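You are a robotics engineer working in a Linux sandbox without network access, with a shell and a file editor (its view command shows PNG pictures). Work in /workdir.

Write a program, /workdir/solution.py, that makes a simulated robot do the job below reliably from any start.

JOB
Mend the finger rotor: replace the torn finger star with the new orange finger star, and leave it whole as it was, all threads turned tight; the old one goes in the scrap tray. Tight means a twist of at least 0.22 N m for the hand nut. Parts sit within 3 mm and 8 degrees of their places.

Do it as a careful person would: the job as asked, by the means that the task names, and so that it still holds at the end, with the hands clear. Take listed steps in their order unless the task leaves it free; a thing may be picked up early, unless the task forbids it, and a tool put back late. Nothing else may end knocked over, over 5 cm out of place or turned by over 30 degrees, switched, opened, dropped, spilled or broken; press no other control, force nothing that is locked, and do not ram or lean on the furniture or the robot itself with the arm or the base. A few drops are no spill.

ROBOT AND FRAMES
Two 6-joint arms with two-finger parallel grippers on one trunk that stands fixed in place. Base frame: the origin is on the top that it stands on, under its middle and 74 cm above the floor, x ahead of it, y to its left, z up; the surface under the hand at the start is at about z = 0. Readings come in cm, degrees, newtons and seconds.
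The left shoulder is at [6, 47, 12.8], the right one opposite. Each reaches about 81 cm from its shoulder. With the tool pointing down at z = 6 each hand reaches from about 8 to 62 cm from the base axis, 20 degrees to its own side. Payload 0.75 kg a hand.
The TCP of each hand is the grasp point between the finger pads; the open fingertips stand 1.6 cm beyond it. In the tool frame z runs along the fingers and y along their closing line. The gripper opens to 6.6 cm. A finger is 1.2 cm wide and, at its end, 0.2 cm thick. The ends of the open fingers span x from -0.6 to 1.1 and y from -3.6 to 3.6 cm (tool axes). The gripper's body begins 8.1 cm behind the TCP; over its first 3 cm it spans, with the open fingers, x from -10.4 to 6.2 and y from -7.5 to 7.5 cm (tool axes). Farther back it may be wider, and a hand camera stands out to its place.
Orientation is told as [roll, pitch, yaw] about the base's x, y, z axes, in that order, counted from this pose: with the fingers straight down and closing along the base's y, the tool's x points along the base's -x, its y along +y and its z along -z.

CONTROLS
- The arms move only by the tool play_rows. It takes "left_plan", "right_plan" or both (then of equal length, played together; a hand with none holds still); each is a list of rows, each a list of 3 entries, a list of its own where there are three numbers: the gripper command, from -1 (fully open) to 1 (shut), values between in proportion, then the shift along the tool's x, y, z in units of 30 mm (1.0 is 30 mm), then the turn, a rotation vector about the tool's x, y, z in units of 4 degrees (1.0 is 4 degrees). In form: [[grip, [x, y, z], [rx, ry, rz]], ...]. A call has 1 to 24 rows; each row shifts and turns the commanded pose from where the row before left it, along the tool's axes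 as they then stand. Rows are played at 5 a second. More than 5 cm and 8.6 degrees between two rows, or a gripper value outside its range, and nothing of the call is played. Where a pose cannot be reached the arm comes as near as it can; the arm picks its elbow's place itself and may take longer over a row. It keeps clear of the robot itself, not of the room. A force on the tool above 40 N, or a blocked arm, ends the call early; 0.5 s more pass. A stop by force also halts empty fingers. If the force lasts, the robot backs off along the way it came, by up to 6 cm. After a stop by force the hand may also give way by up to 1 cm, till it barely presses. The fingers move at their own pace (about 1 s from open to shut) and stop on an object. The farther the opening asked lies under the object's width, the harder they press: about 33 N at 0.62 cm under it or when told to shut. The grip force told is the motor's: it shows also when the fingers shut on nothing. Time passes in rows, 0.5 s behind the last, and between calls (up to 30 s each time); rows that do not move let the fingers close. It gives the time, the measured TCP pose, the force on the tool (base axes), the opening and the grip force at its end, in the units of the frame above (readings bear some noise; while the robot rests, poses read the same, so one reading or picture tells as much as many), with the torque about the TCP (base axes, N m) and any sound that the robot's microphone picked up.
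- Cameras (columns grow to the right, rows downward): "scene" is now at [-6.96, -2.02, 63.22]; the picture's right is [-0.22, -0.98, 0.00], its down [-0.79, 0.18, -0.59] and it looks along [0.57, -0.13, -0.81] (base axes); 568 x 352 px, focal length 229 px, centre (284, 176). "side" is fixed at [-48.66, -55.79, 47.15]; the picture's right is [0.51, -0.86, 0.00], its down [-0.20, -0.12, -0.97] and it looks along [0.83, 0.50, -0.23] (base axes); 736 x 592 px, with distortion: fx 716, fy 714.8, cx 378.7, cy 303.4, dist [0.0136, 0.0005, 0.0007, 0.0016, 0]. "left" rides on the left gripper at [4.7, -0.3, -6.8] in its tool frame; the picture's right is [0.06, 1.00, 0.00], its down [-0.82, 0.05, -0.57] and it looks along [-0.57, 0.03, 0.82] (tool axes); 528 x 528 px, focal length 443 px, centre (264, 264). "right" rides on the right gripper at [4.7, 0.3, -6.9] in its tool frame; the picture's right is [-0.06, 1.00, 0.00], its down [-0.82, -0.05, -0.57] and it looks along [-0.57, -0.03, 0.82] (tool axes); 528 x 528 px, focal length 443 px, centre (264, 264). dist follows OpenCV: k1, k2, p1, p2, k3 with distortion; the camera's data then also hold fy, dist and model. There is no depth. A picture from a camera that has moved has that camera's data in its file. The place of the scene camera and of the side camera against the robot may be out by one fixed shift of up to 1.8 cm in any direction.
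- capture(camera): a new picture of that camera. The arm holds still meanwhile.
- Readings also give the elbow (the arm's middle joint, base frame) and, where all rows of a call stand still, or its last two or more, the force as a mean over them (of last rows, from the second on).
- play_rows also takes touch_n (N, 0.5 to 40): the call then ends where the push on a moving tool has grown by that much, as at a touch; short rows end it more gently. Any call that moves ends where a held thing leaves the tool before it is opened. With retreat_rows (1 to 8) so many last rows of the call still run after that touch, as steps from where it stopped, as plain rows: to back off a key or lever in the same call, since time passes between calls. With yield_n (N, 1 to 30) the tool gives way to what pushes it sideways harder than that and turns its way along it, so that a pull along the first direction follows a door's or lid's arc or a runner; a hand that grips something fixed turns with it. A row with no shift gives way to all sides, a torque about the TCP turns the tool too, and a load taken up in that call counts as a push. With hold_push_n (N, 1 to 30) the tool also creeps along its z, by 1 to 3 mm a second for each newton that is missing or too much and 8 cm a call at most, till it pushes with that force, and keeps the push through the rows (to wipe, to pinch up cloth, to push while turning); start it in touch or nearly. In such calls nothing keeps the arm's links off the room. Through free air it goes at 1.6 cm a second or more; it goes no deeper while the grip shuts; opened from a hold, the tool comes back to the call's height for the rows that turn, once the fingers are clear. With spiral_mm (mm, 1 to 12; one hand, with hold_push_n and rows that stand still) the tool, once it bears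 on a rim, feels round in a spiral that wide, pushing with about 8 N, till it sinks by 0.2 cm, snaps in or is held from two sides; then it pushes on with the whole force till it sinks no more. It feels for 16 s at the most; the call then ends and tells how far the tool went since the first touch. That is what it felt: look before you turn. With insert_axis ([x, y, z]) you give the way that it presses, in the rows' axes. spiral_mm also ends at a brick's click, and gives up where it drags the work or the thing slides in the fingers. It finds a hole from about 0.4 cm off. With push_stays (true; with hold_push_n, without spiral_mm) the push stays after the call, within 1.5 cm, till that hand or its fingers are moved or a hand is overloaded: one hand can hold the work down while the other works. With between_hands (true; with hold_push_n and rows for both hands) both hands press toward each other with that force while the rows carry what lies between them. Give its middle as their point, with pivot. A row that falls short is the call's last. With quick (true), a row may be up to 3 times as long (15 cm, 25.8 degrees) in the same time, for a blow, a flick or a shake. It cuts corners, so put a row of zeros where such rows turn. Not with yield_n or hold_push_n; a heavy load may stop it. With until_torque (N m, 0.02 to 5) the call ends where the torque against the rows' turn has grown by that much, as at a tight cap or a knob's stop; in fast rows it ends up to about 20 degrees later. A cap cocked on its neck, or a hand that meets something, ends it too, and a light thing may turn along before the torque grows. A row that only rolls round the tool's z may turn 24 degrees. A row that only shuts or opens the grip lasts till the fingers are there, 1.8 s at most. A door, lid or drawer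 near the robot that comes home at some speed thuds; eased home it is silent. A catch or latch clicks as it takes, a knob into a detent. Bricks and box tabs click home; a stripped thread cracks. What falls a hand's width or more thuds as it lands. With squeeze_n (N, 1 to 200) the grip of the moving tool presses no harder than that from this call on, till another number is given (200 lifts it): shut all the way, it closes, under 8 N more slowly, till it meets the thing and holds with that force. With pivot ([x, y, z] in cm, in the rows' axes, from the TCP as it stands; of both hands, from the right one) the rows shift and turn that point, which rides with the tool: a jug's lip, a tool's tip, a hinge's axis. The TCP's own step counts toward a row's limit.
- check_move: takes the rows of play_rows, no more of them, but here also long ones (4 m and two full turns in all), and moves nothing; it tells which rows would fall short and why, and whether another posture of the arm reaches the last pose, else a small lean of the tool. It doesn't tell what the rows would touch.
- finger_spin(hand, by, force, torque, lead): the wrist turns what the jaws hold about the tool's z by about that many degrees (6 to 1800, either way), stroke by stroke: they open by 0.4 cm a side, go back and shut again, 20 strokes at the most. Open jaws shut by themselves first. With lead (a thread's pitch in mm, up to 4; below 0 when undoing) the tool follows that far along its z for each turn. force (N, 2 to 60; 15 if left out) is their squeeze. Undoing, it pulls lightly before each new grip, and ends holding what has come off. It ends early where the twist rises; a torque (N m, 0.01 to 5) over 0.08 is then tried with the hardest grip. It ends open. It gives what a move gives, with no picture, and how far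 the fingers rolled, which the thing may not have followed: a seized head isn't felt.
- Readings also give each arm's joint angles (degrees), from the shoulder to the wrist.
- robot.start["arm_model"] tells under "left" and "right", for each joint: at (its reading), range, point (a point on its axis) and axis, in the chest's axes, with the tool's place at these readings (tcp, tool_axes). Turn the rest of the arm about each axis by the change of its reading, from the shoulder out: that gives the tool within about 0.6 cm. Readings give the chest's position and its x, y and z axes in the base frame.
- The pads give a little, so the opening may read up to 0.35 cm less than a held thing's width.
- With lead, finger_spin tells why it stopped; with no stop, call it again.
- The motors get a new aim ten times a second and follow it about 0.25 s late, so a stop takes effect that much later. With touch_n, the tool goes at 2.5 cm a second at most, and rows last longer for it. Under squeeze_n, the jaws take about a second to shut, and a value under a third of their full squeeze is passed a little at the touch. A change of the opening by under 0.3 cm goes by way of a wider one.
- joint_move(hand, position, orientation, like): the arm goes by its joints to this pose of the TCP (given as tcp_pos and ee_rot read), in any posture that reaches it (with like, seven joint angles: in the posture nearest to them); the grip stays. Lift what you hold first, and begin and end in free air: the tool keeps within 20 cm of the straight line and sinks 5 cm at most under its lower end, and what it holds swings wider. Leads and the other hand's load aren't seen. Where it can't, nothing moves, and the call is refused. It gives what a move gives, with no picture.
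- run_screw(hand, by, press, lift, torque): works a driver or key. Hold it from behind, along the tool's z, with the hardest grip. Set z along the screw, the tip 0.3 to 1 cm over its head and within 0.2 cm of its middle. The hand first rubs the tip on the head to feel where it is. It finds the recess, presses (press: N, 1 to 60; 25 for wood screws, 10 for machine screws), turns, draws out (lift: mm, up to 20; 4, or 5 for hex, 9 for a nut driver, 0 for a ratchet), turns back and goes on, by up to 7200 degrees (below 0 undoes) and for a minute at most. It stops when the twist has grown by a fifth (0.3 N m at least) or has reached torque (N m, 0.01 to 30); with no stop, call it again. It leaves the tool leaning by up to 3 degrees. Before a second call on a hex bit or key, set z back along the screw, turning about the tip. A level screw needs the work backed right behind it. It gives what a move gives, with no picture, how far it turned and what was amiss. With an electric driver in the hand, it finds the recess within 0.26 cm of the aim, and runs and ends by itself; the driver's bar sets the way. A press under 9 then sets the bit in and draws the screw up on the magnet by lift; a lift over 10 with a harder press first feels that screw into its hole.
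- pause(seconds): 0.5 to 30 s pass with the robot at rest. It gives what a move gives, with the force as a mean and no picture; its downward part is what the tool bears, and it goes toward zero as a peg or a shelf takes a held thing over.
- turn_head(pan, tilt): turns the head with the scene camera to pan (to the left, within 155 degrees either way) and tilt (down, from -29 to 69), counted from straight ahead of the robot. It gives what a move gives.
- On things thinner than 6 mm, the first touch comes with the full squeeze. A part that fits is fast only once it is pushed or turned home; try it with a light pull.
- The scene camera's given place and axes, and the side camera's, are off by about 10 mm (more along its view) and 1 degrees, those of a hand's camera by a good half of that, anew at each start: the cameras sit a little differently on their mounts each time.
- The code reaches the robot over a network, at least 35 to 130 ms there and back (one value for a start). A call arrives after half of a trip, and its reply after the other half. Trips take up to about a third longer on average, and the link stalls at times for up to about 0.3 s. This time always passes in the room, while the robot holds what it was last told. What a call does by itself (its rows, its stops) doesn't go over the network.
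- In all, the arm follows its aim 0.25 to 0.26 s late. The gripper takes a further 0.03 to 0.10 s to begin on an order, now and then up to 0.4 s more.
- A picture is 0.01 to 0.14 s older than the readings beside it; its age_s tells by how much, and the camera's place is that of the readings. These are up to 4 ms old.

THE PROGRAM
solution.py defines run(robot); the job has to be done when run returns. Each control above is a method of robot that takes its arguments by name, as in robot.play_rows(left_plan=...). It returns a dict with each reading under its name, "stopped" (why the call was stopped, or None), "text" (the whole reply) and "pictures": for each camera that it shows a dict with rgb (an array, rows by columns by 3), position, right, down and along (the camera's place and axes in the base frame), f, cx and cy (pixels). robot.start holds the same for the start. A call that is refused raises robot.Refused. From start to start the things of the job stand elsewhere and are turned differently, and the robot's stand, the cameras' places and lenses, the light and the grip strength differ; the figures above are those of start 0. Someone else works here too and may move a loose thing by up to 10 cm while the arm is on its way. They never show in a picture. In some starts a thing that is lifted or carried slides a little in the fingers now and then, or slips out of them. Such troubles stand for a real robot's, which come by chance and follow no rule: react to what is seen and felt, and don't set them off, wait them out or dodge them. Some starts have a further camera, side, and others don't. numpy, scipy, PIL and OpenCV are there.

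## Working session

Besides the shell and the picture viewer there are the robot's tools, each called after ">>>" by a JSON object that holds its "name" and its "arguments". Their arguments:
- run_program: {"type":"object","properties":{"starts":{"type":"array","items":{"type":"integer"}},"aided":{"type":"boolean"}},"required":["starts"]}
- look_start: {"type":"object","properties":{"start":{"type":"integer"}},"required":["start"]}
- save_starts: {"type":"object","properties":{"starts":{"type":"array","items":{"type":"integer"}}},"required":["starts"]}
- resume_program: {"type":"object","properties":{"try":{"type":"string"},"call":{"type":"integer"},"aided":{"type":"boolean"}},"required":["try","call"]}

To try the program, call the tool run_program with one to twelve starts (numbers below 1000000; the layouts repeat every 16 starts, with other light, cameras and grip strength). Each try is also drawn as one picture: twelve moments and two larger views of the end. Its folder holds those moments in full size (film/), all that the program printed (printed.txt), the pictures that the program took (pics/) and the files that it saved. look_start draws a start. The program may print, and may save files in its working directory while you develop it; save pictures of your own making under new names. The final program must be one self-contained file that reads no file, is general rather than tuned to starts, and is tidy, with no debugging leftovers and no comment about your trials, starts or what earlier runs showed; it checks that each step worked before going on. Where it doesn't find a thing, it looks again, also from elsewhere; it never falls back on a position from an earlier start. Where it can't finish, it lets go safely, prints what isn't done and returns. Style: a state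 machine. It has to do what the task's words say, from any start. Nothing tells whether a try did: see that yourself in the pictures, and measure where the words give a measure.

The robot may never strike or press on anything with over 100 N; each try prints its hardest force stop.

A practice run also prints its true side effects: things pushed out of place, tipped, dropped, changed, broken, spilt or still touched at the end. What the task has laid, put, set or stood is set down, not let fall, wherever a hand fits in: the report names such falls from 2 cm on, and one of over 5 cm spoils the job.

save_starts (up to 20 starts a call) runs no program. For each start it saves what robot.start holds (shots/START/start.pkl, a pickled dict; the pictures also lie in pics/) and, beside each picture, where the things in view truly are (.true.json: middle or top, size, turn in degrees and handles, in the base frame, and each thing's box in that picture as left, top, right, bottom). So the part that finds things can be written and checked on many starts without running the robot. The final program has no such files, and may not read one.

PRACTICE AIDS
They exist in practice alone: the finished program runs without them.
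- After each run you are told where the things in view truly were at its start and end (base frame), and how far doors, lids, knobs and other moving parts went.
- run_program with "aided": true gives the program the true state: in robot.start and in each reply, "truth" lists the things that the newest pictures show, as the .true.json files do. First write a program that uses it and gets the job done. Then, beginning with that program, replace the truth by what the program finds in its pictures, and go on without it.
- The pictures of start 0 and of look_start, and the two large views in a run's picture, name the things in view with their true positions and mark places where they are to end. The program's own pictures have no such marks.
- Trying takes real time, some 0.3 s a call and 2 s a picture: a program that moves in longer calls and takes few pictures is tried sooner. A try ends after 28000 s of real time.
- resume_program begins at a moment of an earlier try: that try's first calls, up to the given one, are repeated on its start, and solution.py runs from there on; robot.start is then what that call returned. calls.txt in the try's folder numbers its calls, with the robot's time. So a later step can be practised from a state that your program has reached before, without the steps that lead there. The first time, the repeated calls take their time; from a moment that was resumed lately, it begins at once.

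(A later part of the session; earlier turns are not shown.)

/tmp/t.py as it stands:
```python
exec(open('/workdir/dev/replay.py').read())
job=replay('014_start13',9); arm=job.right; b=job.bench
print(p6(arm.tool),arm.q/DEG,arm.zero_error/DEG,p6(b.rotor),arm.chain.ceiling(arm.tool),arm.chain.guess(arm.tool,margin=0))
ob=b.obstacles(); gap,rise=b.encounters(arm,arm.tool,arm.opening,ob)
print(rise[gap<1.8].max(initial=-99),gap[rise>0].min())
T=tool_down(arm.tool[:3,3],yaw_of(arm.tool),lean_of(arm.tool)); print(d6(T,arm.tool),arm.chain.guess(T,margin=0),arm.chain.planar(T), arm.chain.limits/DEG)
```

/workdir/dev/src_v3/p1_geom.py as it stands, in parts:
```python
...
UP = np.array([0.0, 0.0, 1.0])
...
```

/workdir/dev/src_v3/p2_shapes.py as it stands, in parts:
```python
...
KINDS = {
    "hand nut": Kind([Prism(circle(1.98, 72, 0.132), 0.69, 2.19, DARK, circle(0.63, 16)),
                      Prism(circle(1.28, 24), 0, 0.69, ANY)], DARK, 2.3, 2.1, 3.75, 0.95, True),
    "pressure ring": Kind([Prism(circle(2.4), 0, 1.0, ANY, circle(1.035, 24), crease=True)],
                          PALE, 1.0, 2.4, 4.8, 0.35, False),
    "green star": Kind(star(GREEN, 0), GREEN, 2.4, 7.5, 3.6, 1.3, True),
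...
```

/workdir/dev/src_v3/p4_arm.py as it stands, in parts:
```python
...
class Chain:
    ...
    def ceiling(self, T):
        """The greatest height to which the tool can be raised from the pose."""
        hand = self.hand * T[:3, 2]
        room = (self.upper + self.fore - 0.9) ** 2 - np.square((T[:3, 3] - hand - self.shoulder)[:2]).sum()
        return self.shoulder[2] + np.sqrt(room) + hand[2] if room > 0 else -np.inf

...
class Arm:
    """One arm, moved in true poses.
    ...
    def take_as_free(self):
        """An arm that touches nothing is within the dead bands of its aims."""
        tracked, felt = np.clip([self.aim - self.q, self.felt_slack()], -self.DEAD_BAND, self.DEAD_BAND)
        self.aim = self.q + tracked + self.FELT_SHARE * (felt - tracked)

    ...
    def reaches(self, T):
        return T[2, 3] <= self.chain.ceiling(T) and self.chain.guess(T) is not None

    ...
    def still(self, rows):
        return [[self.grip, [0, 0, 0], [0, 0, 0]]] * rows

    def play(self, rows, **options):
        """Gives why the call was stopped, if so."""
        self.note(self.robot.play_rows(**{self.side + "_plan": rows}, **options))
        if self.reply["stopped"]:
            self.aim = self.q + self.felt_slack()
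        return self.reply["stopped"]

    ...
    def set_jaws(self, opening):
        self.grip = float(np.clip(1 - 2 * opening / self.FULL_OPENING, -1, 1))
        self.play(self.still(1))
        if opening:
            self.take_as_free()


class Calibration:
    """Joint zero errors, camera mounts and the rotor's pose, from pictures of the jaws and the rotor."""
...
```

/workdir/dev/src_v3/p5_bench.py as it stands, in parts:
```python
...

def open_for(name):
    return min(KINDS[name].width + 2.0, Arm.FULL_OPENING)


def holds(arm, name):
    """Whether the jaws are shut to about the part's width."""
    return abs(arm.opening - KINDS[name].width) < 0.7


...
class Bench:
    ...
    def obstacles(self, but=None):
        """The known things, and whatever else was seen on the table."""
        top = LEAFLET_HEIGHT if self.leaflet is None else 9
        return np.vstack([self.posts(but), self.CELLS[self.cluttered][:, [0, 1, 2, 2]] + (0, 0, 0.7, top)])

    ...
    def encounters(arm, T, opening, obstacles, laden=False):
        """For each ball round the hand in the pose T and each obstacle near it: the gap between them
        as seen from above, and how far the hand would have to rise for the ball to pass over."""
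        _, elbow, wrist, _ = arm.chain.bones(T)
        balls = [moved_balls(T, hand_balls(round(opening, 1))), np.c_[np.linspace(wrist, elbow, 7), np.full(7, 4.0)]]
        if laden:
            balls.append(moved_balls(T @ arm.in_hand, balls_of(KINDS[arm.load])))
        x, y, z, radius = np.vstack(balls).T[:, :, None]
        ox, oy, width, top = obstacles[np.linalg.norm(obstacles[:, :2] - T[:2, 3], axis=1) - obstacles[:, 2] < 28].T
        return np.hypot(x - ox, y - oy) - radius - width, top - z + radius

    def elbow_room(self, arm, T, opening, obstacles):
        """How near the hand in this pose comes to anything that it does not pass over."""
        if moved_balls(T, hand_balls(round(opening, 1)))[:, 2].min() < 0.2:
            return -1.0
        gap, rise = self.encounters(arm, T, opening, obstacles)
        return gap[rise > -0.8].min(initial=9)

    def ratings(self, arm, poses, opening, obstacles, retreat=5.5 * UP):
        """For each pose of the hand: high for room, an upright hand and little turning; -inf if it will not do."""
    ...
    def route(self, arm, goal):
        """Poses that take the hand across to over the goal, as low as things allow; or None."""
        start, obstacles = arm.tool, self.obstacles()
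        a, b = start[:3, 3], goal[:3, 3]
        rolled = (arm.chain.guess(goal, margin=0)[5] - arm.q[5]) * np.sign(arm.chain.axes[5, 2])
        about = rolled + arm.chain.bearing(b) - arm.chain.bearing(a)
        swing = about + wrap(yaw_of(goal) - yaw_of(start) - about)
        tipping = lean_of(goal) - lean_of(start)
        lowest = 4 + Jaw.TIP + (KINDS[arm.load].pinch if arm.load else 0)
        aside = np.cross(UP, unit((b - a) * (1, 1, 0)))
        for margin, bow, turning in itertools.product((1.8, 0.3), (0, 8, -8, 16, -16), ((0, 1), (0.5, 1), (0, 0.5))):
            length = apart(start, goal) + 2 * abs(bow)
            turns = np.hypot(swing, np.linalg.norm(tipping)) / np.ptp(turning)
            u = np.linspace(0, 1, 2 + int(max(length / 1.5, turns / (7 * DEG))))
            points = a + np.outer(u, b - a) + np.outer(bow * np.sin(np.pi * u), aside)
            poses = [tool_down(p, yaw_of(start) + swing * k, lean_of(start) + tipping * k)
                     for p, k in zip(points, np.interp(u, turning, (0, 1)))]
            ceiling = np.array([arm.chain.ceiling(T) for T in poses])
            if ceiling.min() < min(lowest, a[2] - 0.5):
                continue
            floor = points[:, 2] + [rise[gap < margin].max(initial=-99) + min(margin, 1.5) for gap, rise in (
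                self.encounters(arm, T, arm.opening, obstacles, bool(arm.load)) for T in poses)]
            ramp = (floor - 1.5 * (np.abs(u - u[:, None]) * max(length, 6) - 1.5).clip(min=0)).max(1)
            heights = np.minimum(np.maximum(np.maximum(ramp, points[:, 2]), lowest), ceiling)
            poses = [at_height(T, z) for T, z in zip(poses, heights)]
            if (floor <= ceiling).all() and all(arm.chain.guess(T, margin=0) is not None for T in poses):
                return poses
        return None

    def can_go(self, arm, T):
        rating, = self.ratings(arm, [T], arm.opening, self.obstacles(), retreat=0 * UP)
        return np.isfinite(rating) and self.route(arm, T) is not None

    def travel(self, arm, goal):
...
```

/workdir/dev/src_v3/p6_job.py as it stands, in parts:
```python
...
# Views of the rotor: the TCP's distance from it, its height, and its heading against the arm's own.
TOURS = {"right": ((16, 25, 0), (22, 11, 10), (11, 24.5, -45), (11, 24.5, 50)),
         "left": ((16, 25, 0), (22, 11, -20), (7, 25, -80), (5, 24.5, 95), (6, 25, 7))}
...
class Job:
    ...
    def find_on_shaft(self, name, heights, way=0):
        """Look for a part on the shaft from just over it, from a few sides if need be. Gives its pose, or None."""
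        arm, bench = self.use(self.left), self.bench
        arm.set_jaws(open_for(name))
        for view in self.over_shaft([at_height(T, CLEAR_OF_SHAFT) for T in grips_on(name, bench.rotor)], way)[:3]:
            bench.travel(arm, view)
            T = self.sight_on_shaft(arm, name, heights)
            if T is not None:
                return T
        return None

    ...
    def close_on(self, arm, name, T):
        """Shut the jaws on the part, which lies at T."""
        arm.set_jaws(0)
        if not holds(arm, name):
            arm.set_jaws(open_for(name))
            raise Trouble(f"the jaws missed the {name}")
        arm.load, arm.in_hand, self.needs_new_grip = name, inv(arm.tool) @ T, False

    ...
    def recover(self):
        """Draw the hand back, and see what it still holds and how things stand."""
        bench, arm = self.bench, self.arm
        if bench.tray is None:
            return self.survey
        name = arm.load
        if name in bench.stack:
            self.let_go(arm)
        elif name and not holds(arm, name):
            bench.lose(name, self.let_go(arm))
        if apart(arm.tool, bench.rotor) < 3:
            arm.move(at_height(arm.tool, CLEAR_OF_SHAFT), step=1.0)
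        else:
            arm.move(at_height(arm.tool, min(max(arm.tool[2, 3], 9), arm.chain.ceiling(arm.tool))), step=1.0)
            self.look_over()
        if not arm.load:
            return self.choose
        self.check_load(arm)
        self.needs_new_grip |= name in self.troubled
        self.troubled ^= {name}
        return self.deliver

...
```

```bash
cd /workdir; python3 - <<'EOF'
def sub(f,a,b,n=1):
    s=open(f).read(); assert s.count(a)==n,(f,a,s.count(a)); open(f,'w').write(s.replace(a,b))
B='src/p5_bench.py'; J='src/p6_job.py'; A='src/p4_arm.py'
sub(B,'''def open_for(name):
    return min(KINDS[name].width + 2.0, Arm.FULL_OPENING)


def holds(arm, name):
    """Whether the jaws are shut to about the part's width."""
    return abs(arm.opening - KINDS[name].width) < 0.7
''','''def around(T, obstacles):
    """Which obstacles are near enough to matter to a hand in the pose T."""
    return np.linalg.norm(obstacles[:, :2] - T[:2, 3], axis=1) - obstacles[:, 2] < 28


def open_for(name):
    return min(KINDS[name].width + 2.0, Arm.FULL_OPENING)


def shut_for(name):
    """An opening that gives the full squeeze, yet keeps the jaws off the shaft should the part slip out."""
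    return KINDS[name].width - 1.3


def holds(arm, name):
    """Whether the jaws stand at about the part's width."""
    return abs(arm.opening - KINDS[name].width) < 0.75
''')
sub(B,'''        ox, oy, width, top = obstacles[np.linalg.norm(obstacles[:, :2] - T[:2, 3], axis=1) - obstacles[:, 2] < 28].T
''','''        ox, oy, width, top = obstacles[around(T, obstacles)].T
''')
sub(B,'''        a, b = start[:3, 3], goal[:3, 3]
        rolled''','''        a, b = start[:3, 3], goal[:3, 3]
        # what the hand is close to already, and cannot rise over, must not bar its way out
        gap, rise = self.encounters(arm, start, arm.opening, obstacles, bool(arm.load))
        gap = np.where(a[2] + rise + 0.3 > arm.chain.ceiling(start), gap, np.inf).min(0)
        obstacles[around(start, obstacles), 2] -= (0.6 - gap).clip(min=0)
        rolled''')
sub(B,'''        rating, = self.ratings(arm, [T], arm.opening, self.obstacles(), retreat=0 * UP)
        return np.isfinite(rating) and self.route(arm, T) is not None
''','''        return (arm.reaches(T) and self.elbow_room(arm, T, arm.opening, self.obstacles()) > 1.5
                and self.route(arm, T) is not None)
''')
sub(A,'''        self.play(self.still(1))
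        if opening:
            self.take_as_free()
''','''        self.play(self.still(1))

    def open_jaws(self, opening):
        self.set_jaws(opening)
        self.take_as_free()
''')
sub(J,'set_jaws(open_for(name))','open_jaws(open_for(name))',4)
sub(J,'arm.set_jaws(0)','arm.set_jaws(shut_for(name))')
sub(J,'(11, 24.5, -45), (11, 24.5, 50)','(8.5, 24.5, -45), (11, 24.5, 50)')
sub(J,'''        self.needs_new_grip |= name in self.troubled
''','''        self.needs_new_grip |= name in self.troubled  # at every second trouble with it
''')
EOF
python3 /tmp/t.py | tail -5 | head -2; cat >> /tmp/t.py <<'EOF'
EOF
grep -h '\] view\|jaws q\|\] cal' runs/014_start1[2459]/notes.txt | cut -c1-150; python3 dev/moved.py runs/014_start*
```

```text
 [-104.   70.]
 [   2.  178.]
[3] jaws q 0.86
[5] view 16 25 0 q 0.86 739 [ 0.47 -1.13 -1.38 -2.71 -0.72 -0.53]
[7] view 22 11 10 q 0.88 199 [ 0.45  0.7  -0.24 -0.3  -0.82 -0.26]
[9] view 11 24.5 -45 q 0.85 685 [-0.11 -0.15 -0.    0.04  0.1  -0.05]
[11] view 11 24.5 50 q 0.87 709 [-0.13  0.12 -0.08 -0.01  0.02 -0.04]
[14] jaws q 0.90
[16] view 16 25 0 q 0.87 760 [-0.9  -0.32  0.01 -0.28  1.11 -0.86]
[18] view 22 11 -20 q 0.92 261 [-0.03 -0.09  0.11 -0.21  0.3  -0.02]
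[20] view 7 25 -80 q 0.82 593 [ 0.25  0.12 -0.07 -0.06 -0.21  0.05]
[23] view 5 24.5 95 q 0.87 629 [ 0.07  0.02 -0.04 -0.03 -0.02 -0.07]
[25] view 6 25 7 q 0.88 648 [ 0.   -0.03  0.01  0.01 -0.02 -0.01]
[25] cal [23.44  5.09  0.    0.    0.   -0.23] [[0.5, -0.2, 0.4, -1.3, -0.5, 1.3], [-0.3, -0.2, 0.5, 1.0, -0.3, -0.5]] misfit 3.1
[3] jaws q 0.85
[5] view 16 25 0 q 0.87 753 [ 0.71 -0.29 -0.47 -0.75  2.34 -5.37]
[7] view 22 11 10 q 0.95 268 [ 0.15  0.42 -0.23 -1.03  0.4   0.71]
[9] view 11 24.5 -45 q 0.86 678 [ 0.08 -0.16  0.07 -0.17 -0.24 -0.07]
[11] view 11 24.5 50 q 0.85 691 [-0.07  0.11  0.05  0.04 -0.03 -0.03]
[14] jaws q 0.98
[16] view 16 25 0 q 0.85 721 [-2.04 -0.19  0.24 -1.25  1.96  1.94]
[18] view 22 11 -20 q 0.90 245 [-0.21  0.13  0.14 -0.5  -0.03 -0.14]
[20] view 7 25 -80 q 0.81 608 [-0.12 -0.05 -0.08 -0.22  0.08  0.07]
[23] view 5 24.5 95 q 0.87 621 [-0.08  0.01 -0.05 -0.17  0.2  -0.01]
[25] view 6 25 7 q 0.89 666 [ 0.07 -0.02 -0.03 -0.02 -0.07  0.05]
[25] cal [23.81  5.17  0.    0.    0.    0.4 ] [[0.6, 0.3, -0.1, -2.5, -0.1, -0.4], [1.2, 0.2, -0.3, -2.0, -1.9, -4.7]] misfit 2.1
[3] jaws q 0.83
[5] view 16 25 0 q 0.87 749 [-0.78 -2.46 -0.79 -2.81  2.44 -0.52]
[7] view 22 11 10 q 0.96 266 [-0.03 -0.03 -0.12 -0.12 -0.07  0.24]
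[9] view 11 24.5 -45 q 0.87 704 [ 0.03 -0.14  0.07 -0.29 -0.12 -0.07]
[11] view 11 24.5 50 q 0.86 710 [-0.04  0.14  0.02  0.08 -0.06 -0.02]
[14] jaws q 0.98
[16] view 16 25 0 q 0.85 732 [-1.75  0.01 -0.17  0.42 -0.2  -2.75]
[18] view 22 11 -20 q 0.88 276 [-0.18  0.09 -0.01  0.   -0.19 -0.01]
[20] view 7 25 -80 q 0.80 595 [ 0.18  0.01  0.01 -0.28 -0.22 -0.03]
[23] view 5 24.5 95 q 0.85 618 [ 0.02 -0.04 -0.02 -0.16  0.09 -0.01]
[25] view 6 25 7 q 0.88 659 [ 0.05 -0.01 -0.    0.01 -0.03  0.14]
[25] cal [24.11  5.14  0.    0.    0.    0.68] [[-0.7, 0.2, -0.3, 0.2, 0.2, 3.0], [0.8, 0.4, -0.6, -1.0, -2.5, -1.1]] misfit 1.9
[3] jaws q 0.82
[5] view 16 25 0 q 0.88 741 [ 4.72 -3.56 -0.52 -4.3  -3.95 -1.05]
[7] view 22 11 10 q 0.92 205 [ 0.71  0.21 -0.04  0.09 -0.82  0.24]
[9] view 11 24.5 50 q 0.85 710 [ 0.44 -0.1  -0.04  0.25 -0.85  0.06]
[11] view 22 15 0 q 0.94 477 [ 0.07  0.04 -0.08 -0.07 -0.01 -0.18]
[13] jaws q 0.99
[15] view 16 25 0 q 0.85 731 [ 2.61 -1.25 -0.05 -0.19 -1.88  0.76]
[17] view 22 11 -20 q 0.84 196 [ 0.11 -0.57  0.15 -0.1   0.08  0.4 ]
[19] view 7 25 -80 q 0.80 592 [ 0.13  0.2   0.21  0.26  0.19 -0.09]
[21] view 6 25 7 q 0.86 653 [ 0.22  0.03 -0.04  0.26 -0.21  0.02]
[23] view 22 15 0 q 0.88 435 [ 0.07  0.   -0.17  0.24 -0.09  0.31]
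[23] cal [23.61  0.13  0.    0.    0.    0.27] [[-1.2, -0.5, 0.0, 1.7, 1.1, -3.0], [-1.6, -0.6, 0.4, 4.5, -0.3, -3.1]] misfit 2.5
runs/014_start12 [('spacer', 239, 242, [11.9, 21.1, 0.8], [11.8, 27.5, 0.8])]
runs/014_start13 []
runs/014_start14 []
runs/014_start15 []
runs/014_start17 []
runs/014_start18 []
runs/014_start19 []
runs/014_start21 []
```

```bash
cd /workdir; grep -v '   \. ' runs/014_start12/notes.txt | awk -F'[][]' '$2>=232 && $2<=305' | cut -c1-210; echo; grep -v '   \. ' runs/014_start14/notes.txt | grep -A14 TROUBLE | cut -c1-250
```

```text
[232] down to 17.7 [ 0.06  0.01 17.66  0.23  0.09 60.  ]
[233] down to 16.9 [ 0.03 -0.05 16.83  0.08 -0.09 60.46]
[234] down to 11.4 [ 0.05 -0.03 11.41  0.28  0.02 59.94]
[236] seated 11.0 [ 0.04 -0.   11.05  0.94 -0.1  59.84]
[239] on shaft new star q 0.94 175 [ 0.05 -0.04 11.03  0.15 -0.15 -0.11]
[239] rotor q 0.65 229 [ 0.03 -0.02  0.01  0.01 -0.06  0.02]
[239] STATE choose new star left
[239] STATE pick_up spacer left
[239] grip left rated 2.7 lean 0
[242] on table spacer ['0.03/2'] [11.92 21.49 -0.1   0.04 -0.01  0.13] [([11.8, 27.5, 0.8], -158.0, 0)]
[242] STATE choose spacer left
[242] STATE search spacer left
[245] look over [ 28.71 -35.23  -0.01   0.01   0.    -0.28] [ 45.6 -22.8   0.    0.    0.   -3. ] 44
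[245] search [array([11.8, 27.8]), array([11.88, 21.24]), array([34.4, 19.8]), array([52. , -7.6]), array([ 51.6, -18.4]), array([35.44,  5.04]), array([29.48, 15.46]), array([17.48, 15.51]), array([11.44,  5.1
[247] on table spacer ['0.91/73', '0.91/73'] [11.79 27.58 -0.06  0.12  0.09 -0.16] [([11.8, 27.5, 0.8], -158.0, 0)]
[247] STATE choose spacer left
[247] STATE pick_up spacer left
[247] grip left rated 2.4 lean 0
[251] on table spacer ['0.99/79', '0.99/79'] [11.83 27.63 -0.09  0.08  0.11 -0.28] [([11.8, 27.5, 0.8], -158.0, 0)]
[253] on table spacer ['0.97/78', '0.97/78'] [11.84 27.62 -0.06  0.06  0.07 -0.43] [([11.8, 27.5, 0.8], -158.0, 0)]
[257] in hand spacer ['0.81'] 55 [ 0.09  0.02  0.02 -0.13 -0.17  0.01] sits [-0.11  0.03  1.95] 0.5 [([11.9, 27.3, 5.3], -158.0, 1)]
[257] STATE deliver spacer left
[257] STATE mount spacer left
[260] in hand spacer ['0.43', '0.25', '0.20', '0.25', '0.20', '0.27'] 27 [ 0.14 -0.27  0.14  1.6  -0.09  0.01] sits [-0.4   0.02  1.81] 1.2 [([23.8, 4.7, 22.1], -171.0, 0)]
[260] rotor q 0.96 341 [ 0.06 -0.02  0.01  0.13  0.07 -0.04]
[260] TROUBLE the spacer has shifted in the jaws
[260] STATE recover spacer left
[262] in hand spacer ['0.39', '0.20', '0.24', '0.28', '0.23', '0.26'] 25 [ 0.16 -0.29  0.1   0.9  -0.22  0.01] sits [-0.44  0.02  1.85] 0.7 [([23.9, 4.7, 23.2], -171.0, 0)]
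[262] STATE deliver spacer left
[262] STATE park spacer left
[264] in hand spacer ['0.89'] 54 [-0.28 -0.28 -0.11  2.36 -2.4  -0.  ] sits [-0.5   0.03  2.06] 2.9 [([11.9, 20.5, 5.3], 113.0, 3)]
[265] lowered [ 0.    0.15  0.58  0.18  0.09 -0.14]
[268] touched [ 0.01  0.35  0.03  1.31  0.21 -0.29]
[271] on table spacer ['0.95/76', '0.95/76', '0.09/6'] [ 12.03  21.35  -0.08   0.72   0.8  -75.52] [([12.1, 21.2, 0.8], 112.0, 0)]
[271] STATE choose spacer left
[271] STATE pick_up spacer left
[271] grip left rated 2.6 lean 1
[274] on table spacer ['0.95/76', '0.95/76', '0.13/8'] [ 12.03  21.34  -0.09   0.51   0.58 -75.53] [([12.1, 21.2, 0.8], 112.0, 0)]
[276] on table spacer ['0.95/76', '0.95/76', '0.04/3'] [ 12.03  21.33  -0.06   0.36   0.37 -75.56] [([12.1, 21.2, 0.8], 112.0, 0)]
[281] in hand spacer ['0.94'] 59 [ 0.06 -0.06  0.03 -0.26 -0.33 -0.  ] sits [0.03 0.03 2.12] 0.5 [([12.1, 21.2, 5.1], 112.0, 1)]
[281] STATE deliver spacer left
[281] STATE mount spacer left
[284] in hand spacer ['1.00'] 63 [ 0.    0.01  0.    0.02 -0.03  0.01] sits [0.04 0.03 2.11] 0.5 [([23.5, 5.1, 22.1], 128.0, 0)]
[284] rotor q 0.92 310 [ 0.01 -0.04 -0.    0.07 -0.01 -0.04]
[291] offered [ -0.01   0.04  20.32   0.14  -0.05 -60.36]
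[292] down to 19.1 [  0.01  -0.08  19.12   0.09  -0.21 -60.45]
[293] down to 17.7 [ -0.02   0.06  17.61   0.09  -0.21 -60.32]
[294] down to 16.9 [  0.05  -0.    16.94   0.41   0.09 -60.34]
[295] down to 13.8 [ -0.01   0.01  13.59  -0.     0.01 -60.88]
[297] seated 13.4 [ -0.01  -0.01  13.39   0.1    0.01 -60.79]
[300] on shaft spacer q 0.98 62 [-0.04 -0.02 13.33 -0.1  -0.13  0.06]
[300] rotor q 0.86 373 [-0.   -0.04  0.    0.04 -0.04 -0.11]
[300] STATE choose spacer left
[300] STATE pick_up green star left
[300] grip left rated 2.8 lean 0
[303] on table green star ['0.95/184', '0.94/183', '0.10/22'] [30.79 33.16  0.08 -0.07  0.19 30.48] [([30.8, 33.0, 1.2], -59.0, 0)]
[305] on table green star ['0.94/166', '0.94/168', '0.12/22'] [30.8  33.16  0.06 -0.06  0.07 30.56] [([30.8, 33.0, 1.2], -59.0, 0)]

[328] TROUBLE the left arm was stopped in row 5 (left hand): the held thing left the tool; the commanded pose is now the measured one
[328] STATE recover pressure ring left
[333] look over [ 29.67 -35.11  -0.01   0.01   0.     0.51] [ 47.6 -32.    0.    0.    0.    9. ] 47
[333] STATE choose pressure ring left
[333] STATE search pressure ring left
[335] look over [ 29.68 -35.11  -0.01   0.01   0.     0.56] [ 47.6 -32.    0.    0.    0.    9. ] 49
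[335] search [array([15. , 24.4]), array([14.94, 23.97]), array([ 51.4, -16.8]), array([ 53. , -27.4]), array([ 62.6, -29.6]), array([35.8 ,  5.26]), array([29.73, 15.61]), array([17.73, 15.52]), array([11.81,  5.09]), array([17.88, -5.26]), array([2
[337] on table pressure ring ['0.95/92', '0.95/92'] [15.08 24.18  0.01  0.03  0.06  0.14] [([14.8, 24.1, 0.5], -81.0, 0)]
[337] STATE choose pressure ring left
[337] STATE pick_up pressure ring left
[337] grip left rated 2.7 lean 0
[340] on table pressure ring ['0.95/86', '0.95/86', '0.09/8'] [15.03 24.17 -0.    0.04  0.04 -0.14] [([14.8, 24.1, 0.5], -81.0, 0)]
[342] on table pressure ring ['1.00/91', '1.00/91'] [15.03 24.13  0.01 -0.02 -0.05 -0.17] [([14.8, 24.1, 0.5], -81.0, 0)]
[346] in hand pressure ring ['0.80'] 64 [-0.04 -0.02 -0.02  0.05  0.07  0.03] sits [0.01 0.   1.79] 0.2 [([14.8, 24.2, 4.8], -82.0, 0)]
[346] STATE deliver pressure ring left
```

```bash
cd /workdir; python3 - <<'EOF'
import re,glob,numpy as np
np.set_printoptions(precision=2,suppress=True,linewidth=200)
def vec(l): return np.array([float(x) for x in re.findall(r'-?\d+\.\d*',l[l.rindex('['):])])
for key in ('lowered','touched','offered','down to 19.1','down to 17.7','down to 16.9','seated'):
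    rows=[]
    for f in glob.glob('runs/014_start*/notes.txt'):
        for l in open(f):
            if '] '+key in l:
                v=vec(l)
                if key=='seated': v[2]-=float(l.split()[2])
                rows.append([np.hypot(*v[:2]),v[2],np.hypot(*v[3:5])])
    r=np.array(rows); print(key,len(r),'median',np.median(r,0),'min',r.min(0),'max',r.max(0))
EOF
grep -h 'look over' runs/014_start1[24]/notes.txt | cut -c1-200; grep -h real runs/014_start*/notes.txt
```

```text
lowered 54 median [0.1  0.56 0.26] min [0.01 0.05 0.08] max [0.39 0.79 0.57]
touched 54 median [0.27 0.04 1.09] min [ 0.03 -0.05  0.27] max [0.59 0.47 1.83]
offered 35 median [ 0.06 20.26  0.29] min [ 0.01 20.09  0.01] max [ 0.08 20.44  1.36]
down to 19.1 28 median [ 0.09 19.04  0.25] min [ 0.03 18.87  0.06] max [ 0.22 19.31  0.82]
down to 17.7 28 median [ 0.07 17.76  0.29] min [ 0.02 17.58  0.09] max [ 0.19 18.    0.71]
down to 16.9 21 median [ 0.05 16.88  0.4 ] min [ 0.02 16.58  0.12] max [ 0.17 17.35  0.73]
seated 28 median [0.07 0.   0.45] min [ 0.01 -0.04  0.05] max [0.2  0.24 1.51]
[30] look over [ 28.68 -35.23  -0.01   0.01   0.    -0.2 ] [ 45.6 -22.4   0.    0.    0.   -3. ] 78
[157] look over [ 28.7  -35.22  -0.01   0.01   0.    -0.36] [ 45.6 -22.6   0.    0.    0.   -3. ] 33
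[245] look over [ 28.71 -35.23  -0.01   0.01   0.    -0.28] [ 45.6 -22.8   0.    0.    0.   -3. ] 44
[434] look over [ 28.71 -35.23  -0.01   0.01   0.    -0.25] [ 45.6 -22.4   0.    0.    0.   -3. ] 33
[30] look over [ 29.52 -35.15  -0.01   0.01   0.     0.23] [ 47.6 -32.    0.    0.    0.    9. ] 89
[154] look over [ 29.54 -35.13  -0.01   0.01   0.01   0.42] [ 47.6 -32.    0.    0.    0.    9. ] 33
[333] look over [ 29.67 -35.11  -0.01   0.01   0.     0.51] [ 47.6 -32.    0.    0.    0.    9. ] 47
[335] look over [ 29.68 -35.11  -0.01   0.01   0.     0.56] [ 47.6 -32.    0.    0.    0.    9. ] 49
[458] look over [ 29.69 -35.11  -0.01   0.01   0.     0.54] [ 47.6 -32.    0.    0.    0.    9. ] 33
[434] real 1082 s, cpu 36 s
[9] real 40 s, cpu 17 s
[458] real 1116 s, cpu 36 s
[387] real 998 s, cpu 31 s
[428] real 1096 s, cpu 37 s
[420] real 1010 s, cpu 32 s
[401] real 1043 s, cpu 34 s
[417] real 1026 s, cpu 33 s
```

```bash
cd /workdir; ls; ls src dev; wc -l src/*; cat dev/build.sh
```

```text
__pycache__
dev
pics
runs
shots
solution.py
src
start0
v
dev:
base.py
build.sh
bundle.py
common.py
d1.pkl
d2.pkl
e1.py
e2.py
e3.py
e4.py
e5.py
e6.py
harness.py
hover.pkl
kin.py
lib.py
mont.py
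moved.py
replay.py
src_v1
src_v2
src_v3
t1.py
t10.py
t11.py
t12.py
t13.py
t14.py
t15.py
t16.py
t17.py
t18.py
t19.py
t2.py
t20.py
t21.py
t22.py
t23.py
t24.py
t25.py
t3.py
t4.py
t5.py
t6.py
t7.py
t8.py
t9.py
vis0.py

src:
p1_geom.py
p2_shapes.py
p3_vision.py
p3b_find.py
p4_arm.py
p5_bench.py
p6_job.py
  107 src/p1_geom.py
  210 src/p2_shapes.py
  192 src/p3_vision.py
  132 src/p3b_find.py
  315 src/p4_arm.py
  265 src/p5_bench.py
  612 src/p6_job.py
 1833 total
#!/bin/bash
# dev/build.sh [run call]  : development build, optionally replaying an earlier run
cd /workdir; (cat src/p*.py; [ -n "$1" ] && echo "REPLAY=('$1',$2)"; cat dev/harness.py) > solution.py; python3 -m py_compile solution.py
```

```bash
cd /workdir; cat src/p1_geom.py src/p2_shapes.py
```

```text
"""Mend the finger rotor: swap its torn finger star for the new orange one.

Lengths are in cm; angles are in radians unless a name or call says degrees.
Poses are 4 x 4 matrices in the base frame. A part's own frame has its origin
in the middle of its underside, z up its bore and x toward a corner of its hub.
"""
import functools
import itertools
from collections import namedtuple

import cv2
import numpy as np
from scipy.optimize import least_squares
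from scipy.spatial.transform import Rotation

# ---------------------------------------------------------------- geometry

DEG = np.pi / 180
UP = np.array([0.0, 0.0, 1.0])
TOOL_DOWN = np.diag([-1.0, 1.0, -1.0])


def pose(p=(0, 0, 0), R=None):
    T = np.eye(4)
    T[:3, 3] = p
    if R is not None:
        T[:3, :3] = R
    return T


def inv(T):
    return pose(-T[:3, :3].T @ T[:3, 3], T[:3, :3].T)


def apply(T, X):
    return np.asarray(X, float) @ T[:3, :3].T + T[:3, 3]


def unit(v):
    return v / np.maximum(np.linalg.norm(v, axis=-1, keepdims=True), 1e-9)


def turn(rotvec):
    return Rotation.from_rotvec(rotvec).as_matrix()


def upright(p, yaw=0.0):
    return pose(p, turn(yaw * UP))


def tool_down(p, yaw, lean=np.zeros(3)):
    """A tool that points down but for the rotation vector lean, its camera looking along the heading yaw."""
    return pose(p, turn(lean) @ turn(yaw * UP) @ TOOL_DOWN)


def lean_of(T):
    """The rotation vector by which a pose's z leans from the vertical, be it up or down."""
    axis = np.cross(UP, T[:3, 2]) * np.sign(T[2, 2])
    return unit(axis) * np.arccos(min(abs(T[2, 2]), 1))


def yaw_of(T):
    level = turn(-lean_of(T)) @ T[:3, 1]
    return np.arctan2(-level[0], level[1])


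def tilt_of(T):
    return np.arccos(np.clip(T[2, 2], -1, 1))


def shifted(T, d):
    return pose(d) @ T


def at_height(T, z):
    return shifted(T, (0, 0, z - T[2, 3]))


def twist(x, pivot=np.zeros(3)):
    """The motion that shifts the pivot by x[:3] and turns about it by x[3:]."""
    R = turn(x[3:])
    return pose(pivot + x[:3] - R @ pivot, R)


def difference(A, B):
    """Shift and rotation vector that take pose B to pose A."""
    return np.r_[A[:3, 3] - B[:3, 3], Rotation.from_matrix(A[:3, :3] @ B[:3, :3].T).as_rotvec()]


def spread(flat, height, tilt_deg, yaw_deg):
    """Standard deviations for the six freedoms of a pose."""
    return np.array([flat, flat, height, tilt_deg * DEG, tilt_deg * DEG, yaw_deg * DEG])


def wrap(angle, period=2 * np.pi):
    return (angle + period / 2) % period - period / 2


def heading(angle):
    return np.array([np.cos(angle), np.sin(angle), 0.0])


def apart(A, B):
    """Distance between two poses, seen from above."""
    return np.linalg.norm(A[:2, 3] - B[:2, 3])


# ------------------------------------------------------------------ shapes
# A shape tells its outline as seen from an eye (points, their tangents, the way
# out of the body, the tint inside) and which points it hides from that eye.

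ANY, GREEN, WARM, BLUE, RED, DARK, PALE = range(7)


def hexagon(across_flats):
    return circle(across_flats / np.sqrt(3), 6)


def circle(radius, n=48, lobe=0.0):
    a = np.arange(n) * 2 * np.pi / n
    return (radius + lobe * np.cos(6 * a))[:, None] * np.c_[np.cos(a), np.sin(a)]


def rectangle(a, b):
    return np.array([[a, b], [-a, b], [-a, -b], [a, -b]]) / 2


def behind_solid(normals, offsets, eye, points):
    """Whether the sight lines to the points pass through a convex solid."""
    along = (points - eye) @ normals.T
    along[np.abs(along) < 1e-9] = 1e-9
    t = (offsets - normals @ eye) / along
    enter = np.where(along < 0, t, 0).max(1).clip(min=0)
    return enter < np.where(along > 0, t, 1).min(1).clip(max=1)


class Outline:
    """Collects outline samples."""

    def __init__(self):
        self.rows = []

    def add(self, points, tangent, out, tint):
        self.rows.append((points, np.broadcast_to(tangent, points.shape),
                          np.broadcast_to(out, points.shape), np.full(len(points), tint)))

    def arrays(self):
        return [np.concatenate(column) for column in zip(*self.rows)]


class Rod:
    """One tapered finger of a star."""
    ROOT, TIP, HEIGHT = 1.8, 7.5, 0.625

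    def __init__(self, angle, tint, length=TIP):
        self.way, self.tint, self.length = heading(angle), tint, length

    def spine(self, r):
        return self.HEIGHT * UP + np.multiply.outer(r, self.way)

    def radius(self, r):
        return np.interp(r, [self.ROOT, self.TIP], [0.532, 0.364])

    def edges(self, eye):
        found = Outline()
        r = np.arange(self.ROOT + 0.6, self.length - 0.3, 0.31)
        end = self.spine(self.length)
        side = unit(np.cross(self.way, end - eye))
        for s in (side, -side):
            found.add(self.spine(r) + np.outer(self.radius(r), s), self.way, s, self.tint)
        if self.length == self.TIP:
            sight = unit(end - eye)
            out = unit(self.way - (self.way @ sight) * sight)
            across = np.cross(self.way, side)
            across *= np.sign(across @ out)
            tip = max(end + 0.285 * across, end - 0.2 * self.way + 0.364 * across, key=lambda p: p @ out)
            found.add(np.tile(tip, (3, 1)), side, out, self.tint)
        return found.arrays()

    def hides(self, eye, points):
        sight, origin = unit(points - eye), eye - self.HEIGHT * UP
        b = sight @ self.way
        r = (origin @ self.way - b * (sight @ origin)) / np.maximum(1 - b * b, 1e-6)
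        r = r.clip(self.ROOT, self.length - 0.2)
        nearest = self.spine(r) - eye
        t = (nearest * sight).sum(1)
        gap = np.linalg.norm(nearest - t[:, None] * sight, axis=1)
        return (gap < self.radius(r) + 0.1) & (t < np.linalg.norm(points - eye, axis=1) - 0.1)


class Prism:
    """A polygon drawn out along z; one of many corners counts as round."""

    def __init__(self, corners, low, high, tint, bore=None, crease=False, centre=(0, 0)):
        self.corners, self.low, self.high = corners + centre, low, high
        self.tint, self.bore, self.crease = tint, bore, crease
        hull = corners if len(corners) <= 8 else circle(np.linalg.norm(corners, axis=1).mean(), 16)
        normals = self.normals(hull)
        self.planes = np.vstack([self.lifted(normals, 0), UP, -UP])
        self.offsets = np.r_[(normals * (hull + centre)).sum(1), high, -low] - 0.02

    @staticmethod
    def normals(corners):
        side = np.roll(corners, -1, 0) - corners
        return unit(np.c_[side[:, 1], -side[:, 0]])

    @staticmethod
    def lifted(flat, z):
        return np.c_[flat, np.full(len(flat), z)]

    @classmethod
    def rim(cls, corners):
        """Samples round a polygon, with their outward normals."""
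        normals = cls.normals(corners)
        if len(corners) > 8:
            return corners, unit(normals + np.roll(normals, 1, 0))
        side = np.roll(corners, -1, 0) - corners
        counts = np.clip(np.linalg.norm(side, axis=1) / 0.3, 2, 20).astype(int)
        k = np.repeat(np.arange(len(corners)), counts)
        u = np.concatenate([np.linspace(0.15, 0.85, n) for n in counts])
        return corners[k] + u[:, None] * side[k], normals[k]

    def edges(self, eye):
        found = Outline()

        def add_rim(p, n, z, rise, tint):
            found.add(self.lifted(p, z), np.cross(UP, self.lifted(n, 0)), self.lifted(n, rise), tint)

        p, n = self.rim(self.corners)
        front = ((eye[:2] - p) * n).sum(1) > 0
        for z, rise in ((self.high, 1), (self.low, -1)):
            face_seen = (eye[2] - z) * rise > 0
            add_rim(p[front != face_seen], n[front != face_seen], z, rise, self.tint)
            if face_seen and self.crease:
                add_rim(p[front], n[front], z, 0, ANY)
            if face_seen and self.bore is not None:
                add_rim(*self.rim(self.bore), z, 0, ANY)
        facing = ((eye[:2] - self.corners) * self.normals(self.corners)).sum(1) > 0
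        heights = np.linspace(self.low + 0.2, self.high - 0.2, max(2, int((self.high - self.low) / 0.4)))
        for corner in self.corners[facing != np.roll(facing, 1)]:
            found.add(np.c_[np.tile(corner, (len(heights), 1)), heights], UP,
                      np.r_[corner - self.corners.mean(0), 0], self.tint)
        return found.arrays()

    def hides(self, eye, points):
        return behind_solid(self.planes, self.offsets, eye, points)


class Jaw:
    """One wedge-shaped finger of a gripper, in the tool frame."""
    TIP, FAR, NEAR, THICK = 1.6, -0.2, 0.794, 0.174
    FAR_SLOPE, NEAR_SLOPE, INNER_SLOPE, OUTER_SLOPE = 0.361, 0.197, 0.1, 0.448

    def __init__(self, side, opening):
        self.side, self.half = side, opening / 2 - 0.005

    def edges(self, eye):
        s, found = self.side, Outline()
        far = np.array([self.FAR, s * self.half, self.TIP])
        outer = np.array([self.NEAR, s * (self.half + self.THICK), self.TIP])
        for start, run, out, n in (
                (far, np.array([self.NEAR - self.FAR, 0, 0]), [0, -s, 1.0], 12),
                (far, 5 * np.array([-self.FAR_SLOPE, s * self.INNER_SLOPE, -1]), [-1.0, -s, 0], 25),
                (outer, 2.5 * np.array([self.NEAR_SLOPE, s * self.OUTER_SLOPE, -1]), [1.0, s, 0], 25)):
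            found.add(start + np.outer(np.linspace(0.1, 0.9, n), run), unit(run), out, DARK)
        return found.arrays()

    def hides(self, eye, points):
        s = self.side
        normals = np.array([[0, 0, 1], [-1, 0, self.FAR_SLOPE], [1, 0, self.NEAR_SLOPE],
                            [0, -s, -self.INNER_SLOPE], [0, s, self.OUTER_SLOPE]])
        offsets = normals[:, 2] * self.TIP + [0, -self.FAR, self.NEAR, -self.half, self.half + self.THICK]
        return behind_solid(normals, offsets + 0.08, eye, points)


def jaws(opening):
    return [Jaw(-1, opening), Jaw(1, opening)]


def star(tint, first_deg, length=Rod.TIP):
    fingers = [Rod((first_deg + 60 * k) * DEG, tint, length) for k in range(6)]
    return [Prism(hexagon(3.6), 0, 2.4, tint, hexagon(1.79))] + fingers


# height, radius: its size; width: between the jaws; pinch: height of the fingertips on it;
# hexed: whether it has six sides to be gripped by
Kind = namedtuple("Kind", "shapes tint height radius width pinch hexed")
KINDS = {
    "hand nut": Kind([Prism(circle(1.98, 72, 0.132), 0.69, 2.19, DARK, circle(0.63, 16)),
                      Prism(circle(1.28, 24), 0, 0.69, ANY)], DARK, 2.3, 2.1, 3.75, 0.95, True),
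    "pressure ring": Kind([Prism(circle(2.4), 0, 1.0, ANY, circle(1.035, 24), crease=True)],
                          PALE, 1.0, 2.4, 4.8, 0.35, False),
    "green star": Kind(star(GREEN, 0), GREEN, 2.4, 7.5, 3.6, 1.3, True),
    "spacer": Kind([Prism(circle(1.91), 0, 1.6, PALE, circle(1.03, 24))], PALE, 1.6, 1.9, 3.8, 0.6, False),
    "torn star": Kind(star(WARM, 30), WARM, 2.4, 7.5, 3.6, 1.4, True),
    "new star": Kind(star(WARM, 30), WARM, 2.4, 7.5, 3.6, 1.4, True),
}

# The parts that come off the rotor, from below, and the height of each one's underside.
MENDED = ["new star", "spacer", "green star", "pressure ring", "hand nut"]
TORN = ["torn star"] + MENDED[1:]
SEATS = {"torn star": 11.0, "new star": 11.0, "spacer": 13.4, "green star": 15.0,
         "pressure ring": 17.4, "hand nut": 18.4}
HEX_TOP, THREAD_TOP, SHAFT_TOP, PITCH = 17.9, 19.5, 19.8, 0.175
SHAFT = [Prism(hexagon(1.7), 11.0, HEX_TOP, ANY), Prism(circle(0.6, 16), HEX_TOP, SHAFT_TOP, ANY)]
TRAY_SIDE, TRAY_RIM, TRAY_FLOOR = 20.0, 3.5, 0.4
TRAY = [Prism(rectangle(TRAY_SIDE, TRAY_SIDE), 0.3, TRAY_RIM, RED)]
LEAFLET_WIDTH, LEAFLET_DEPTH, LEAFLET_HEIGHT, LEAFLET_SLOPE = 42.0, 19.3, 27.0, 2.0

PLATE = [Prism(rectangle(9.9, 13.84), 0, 1.18, BLUE)] + [
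    Prism(hexagon(1.18), 1.18, 1.75, ANY, centre=(x, y)) for x in (-3.6, 3.6) for y in (-5.5, 5.5)]
ROTOR_FOOT = [(PLATE, pose())] + [(KINDS[name].shapes, pose((0, 0, z))) for name, z in (
    ("new star", 3.0), ("spacer", 5.4), ("green star", 7.0), ("spacer", 9.4))]


def rotor_model(stack):
    return ROTOR_FOOT + [(KINDS[name].shapes, pose((0, 0, SEATS[name]))) for name in stack]
```

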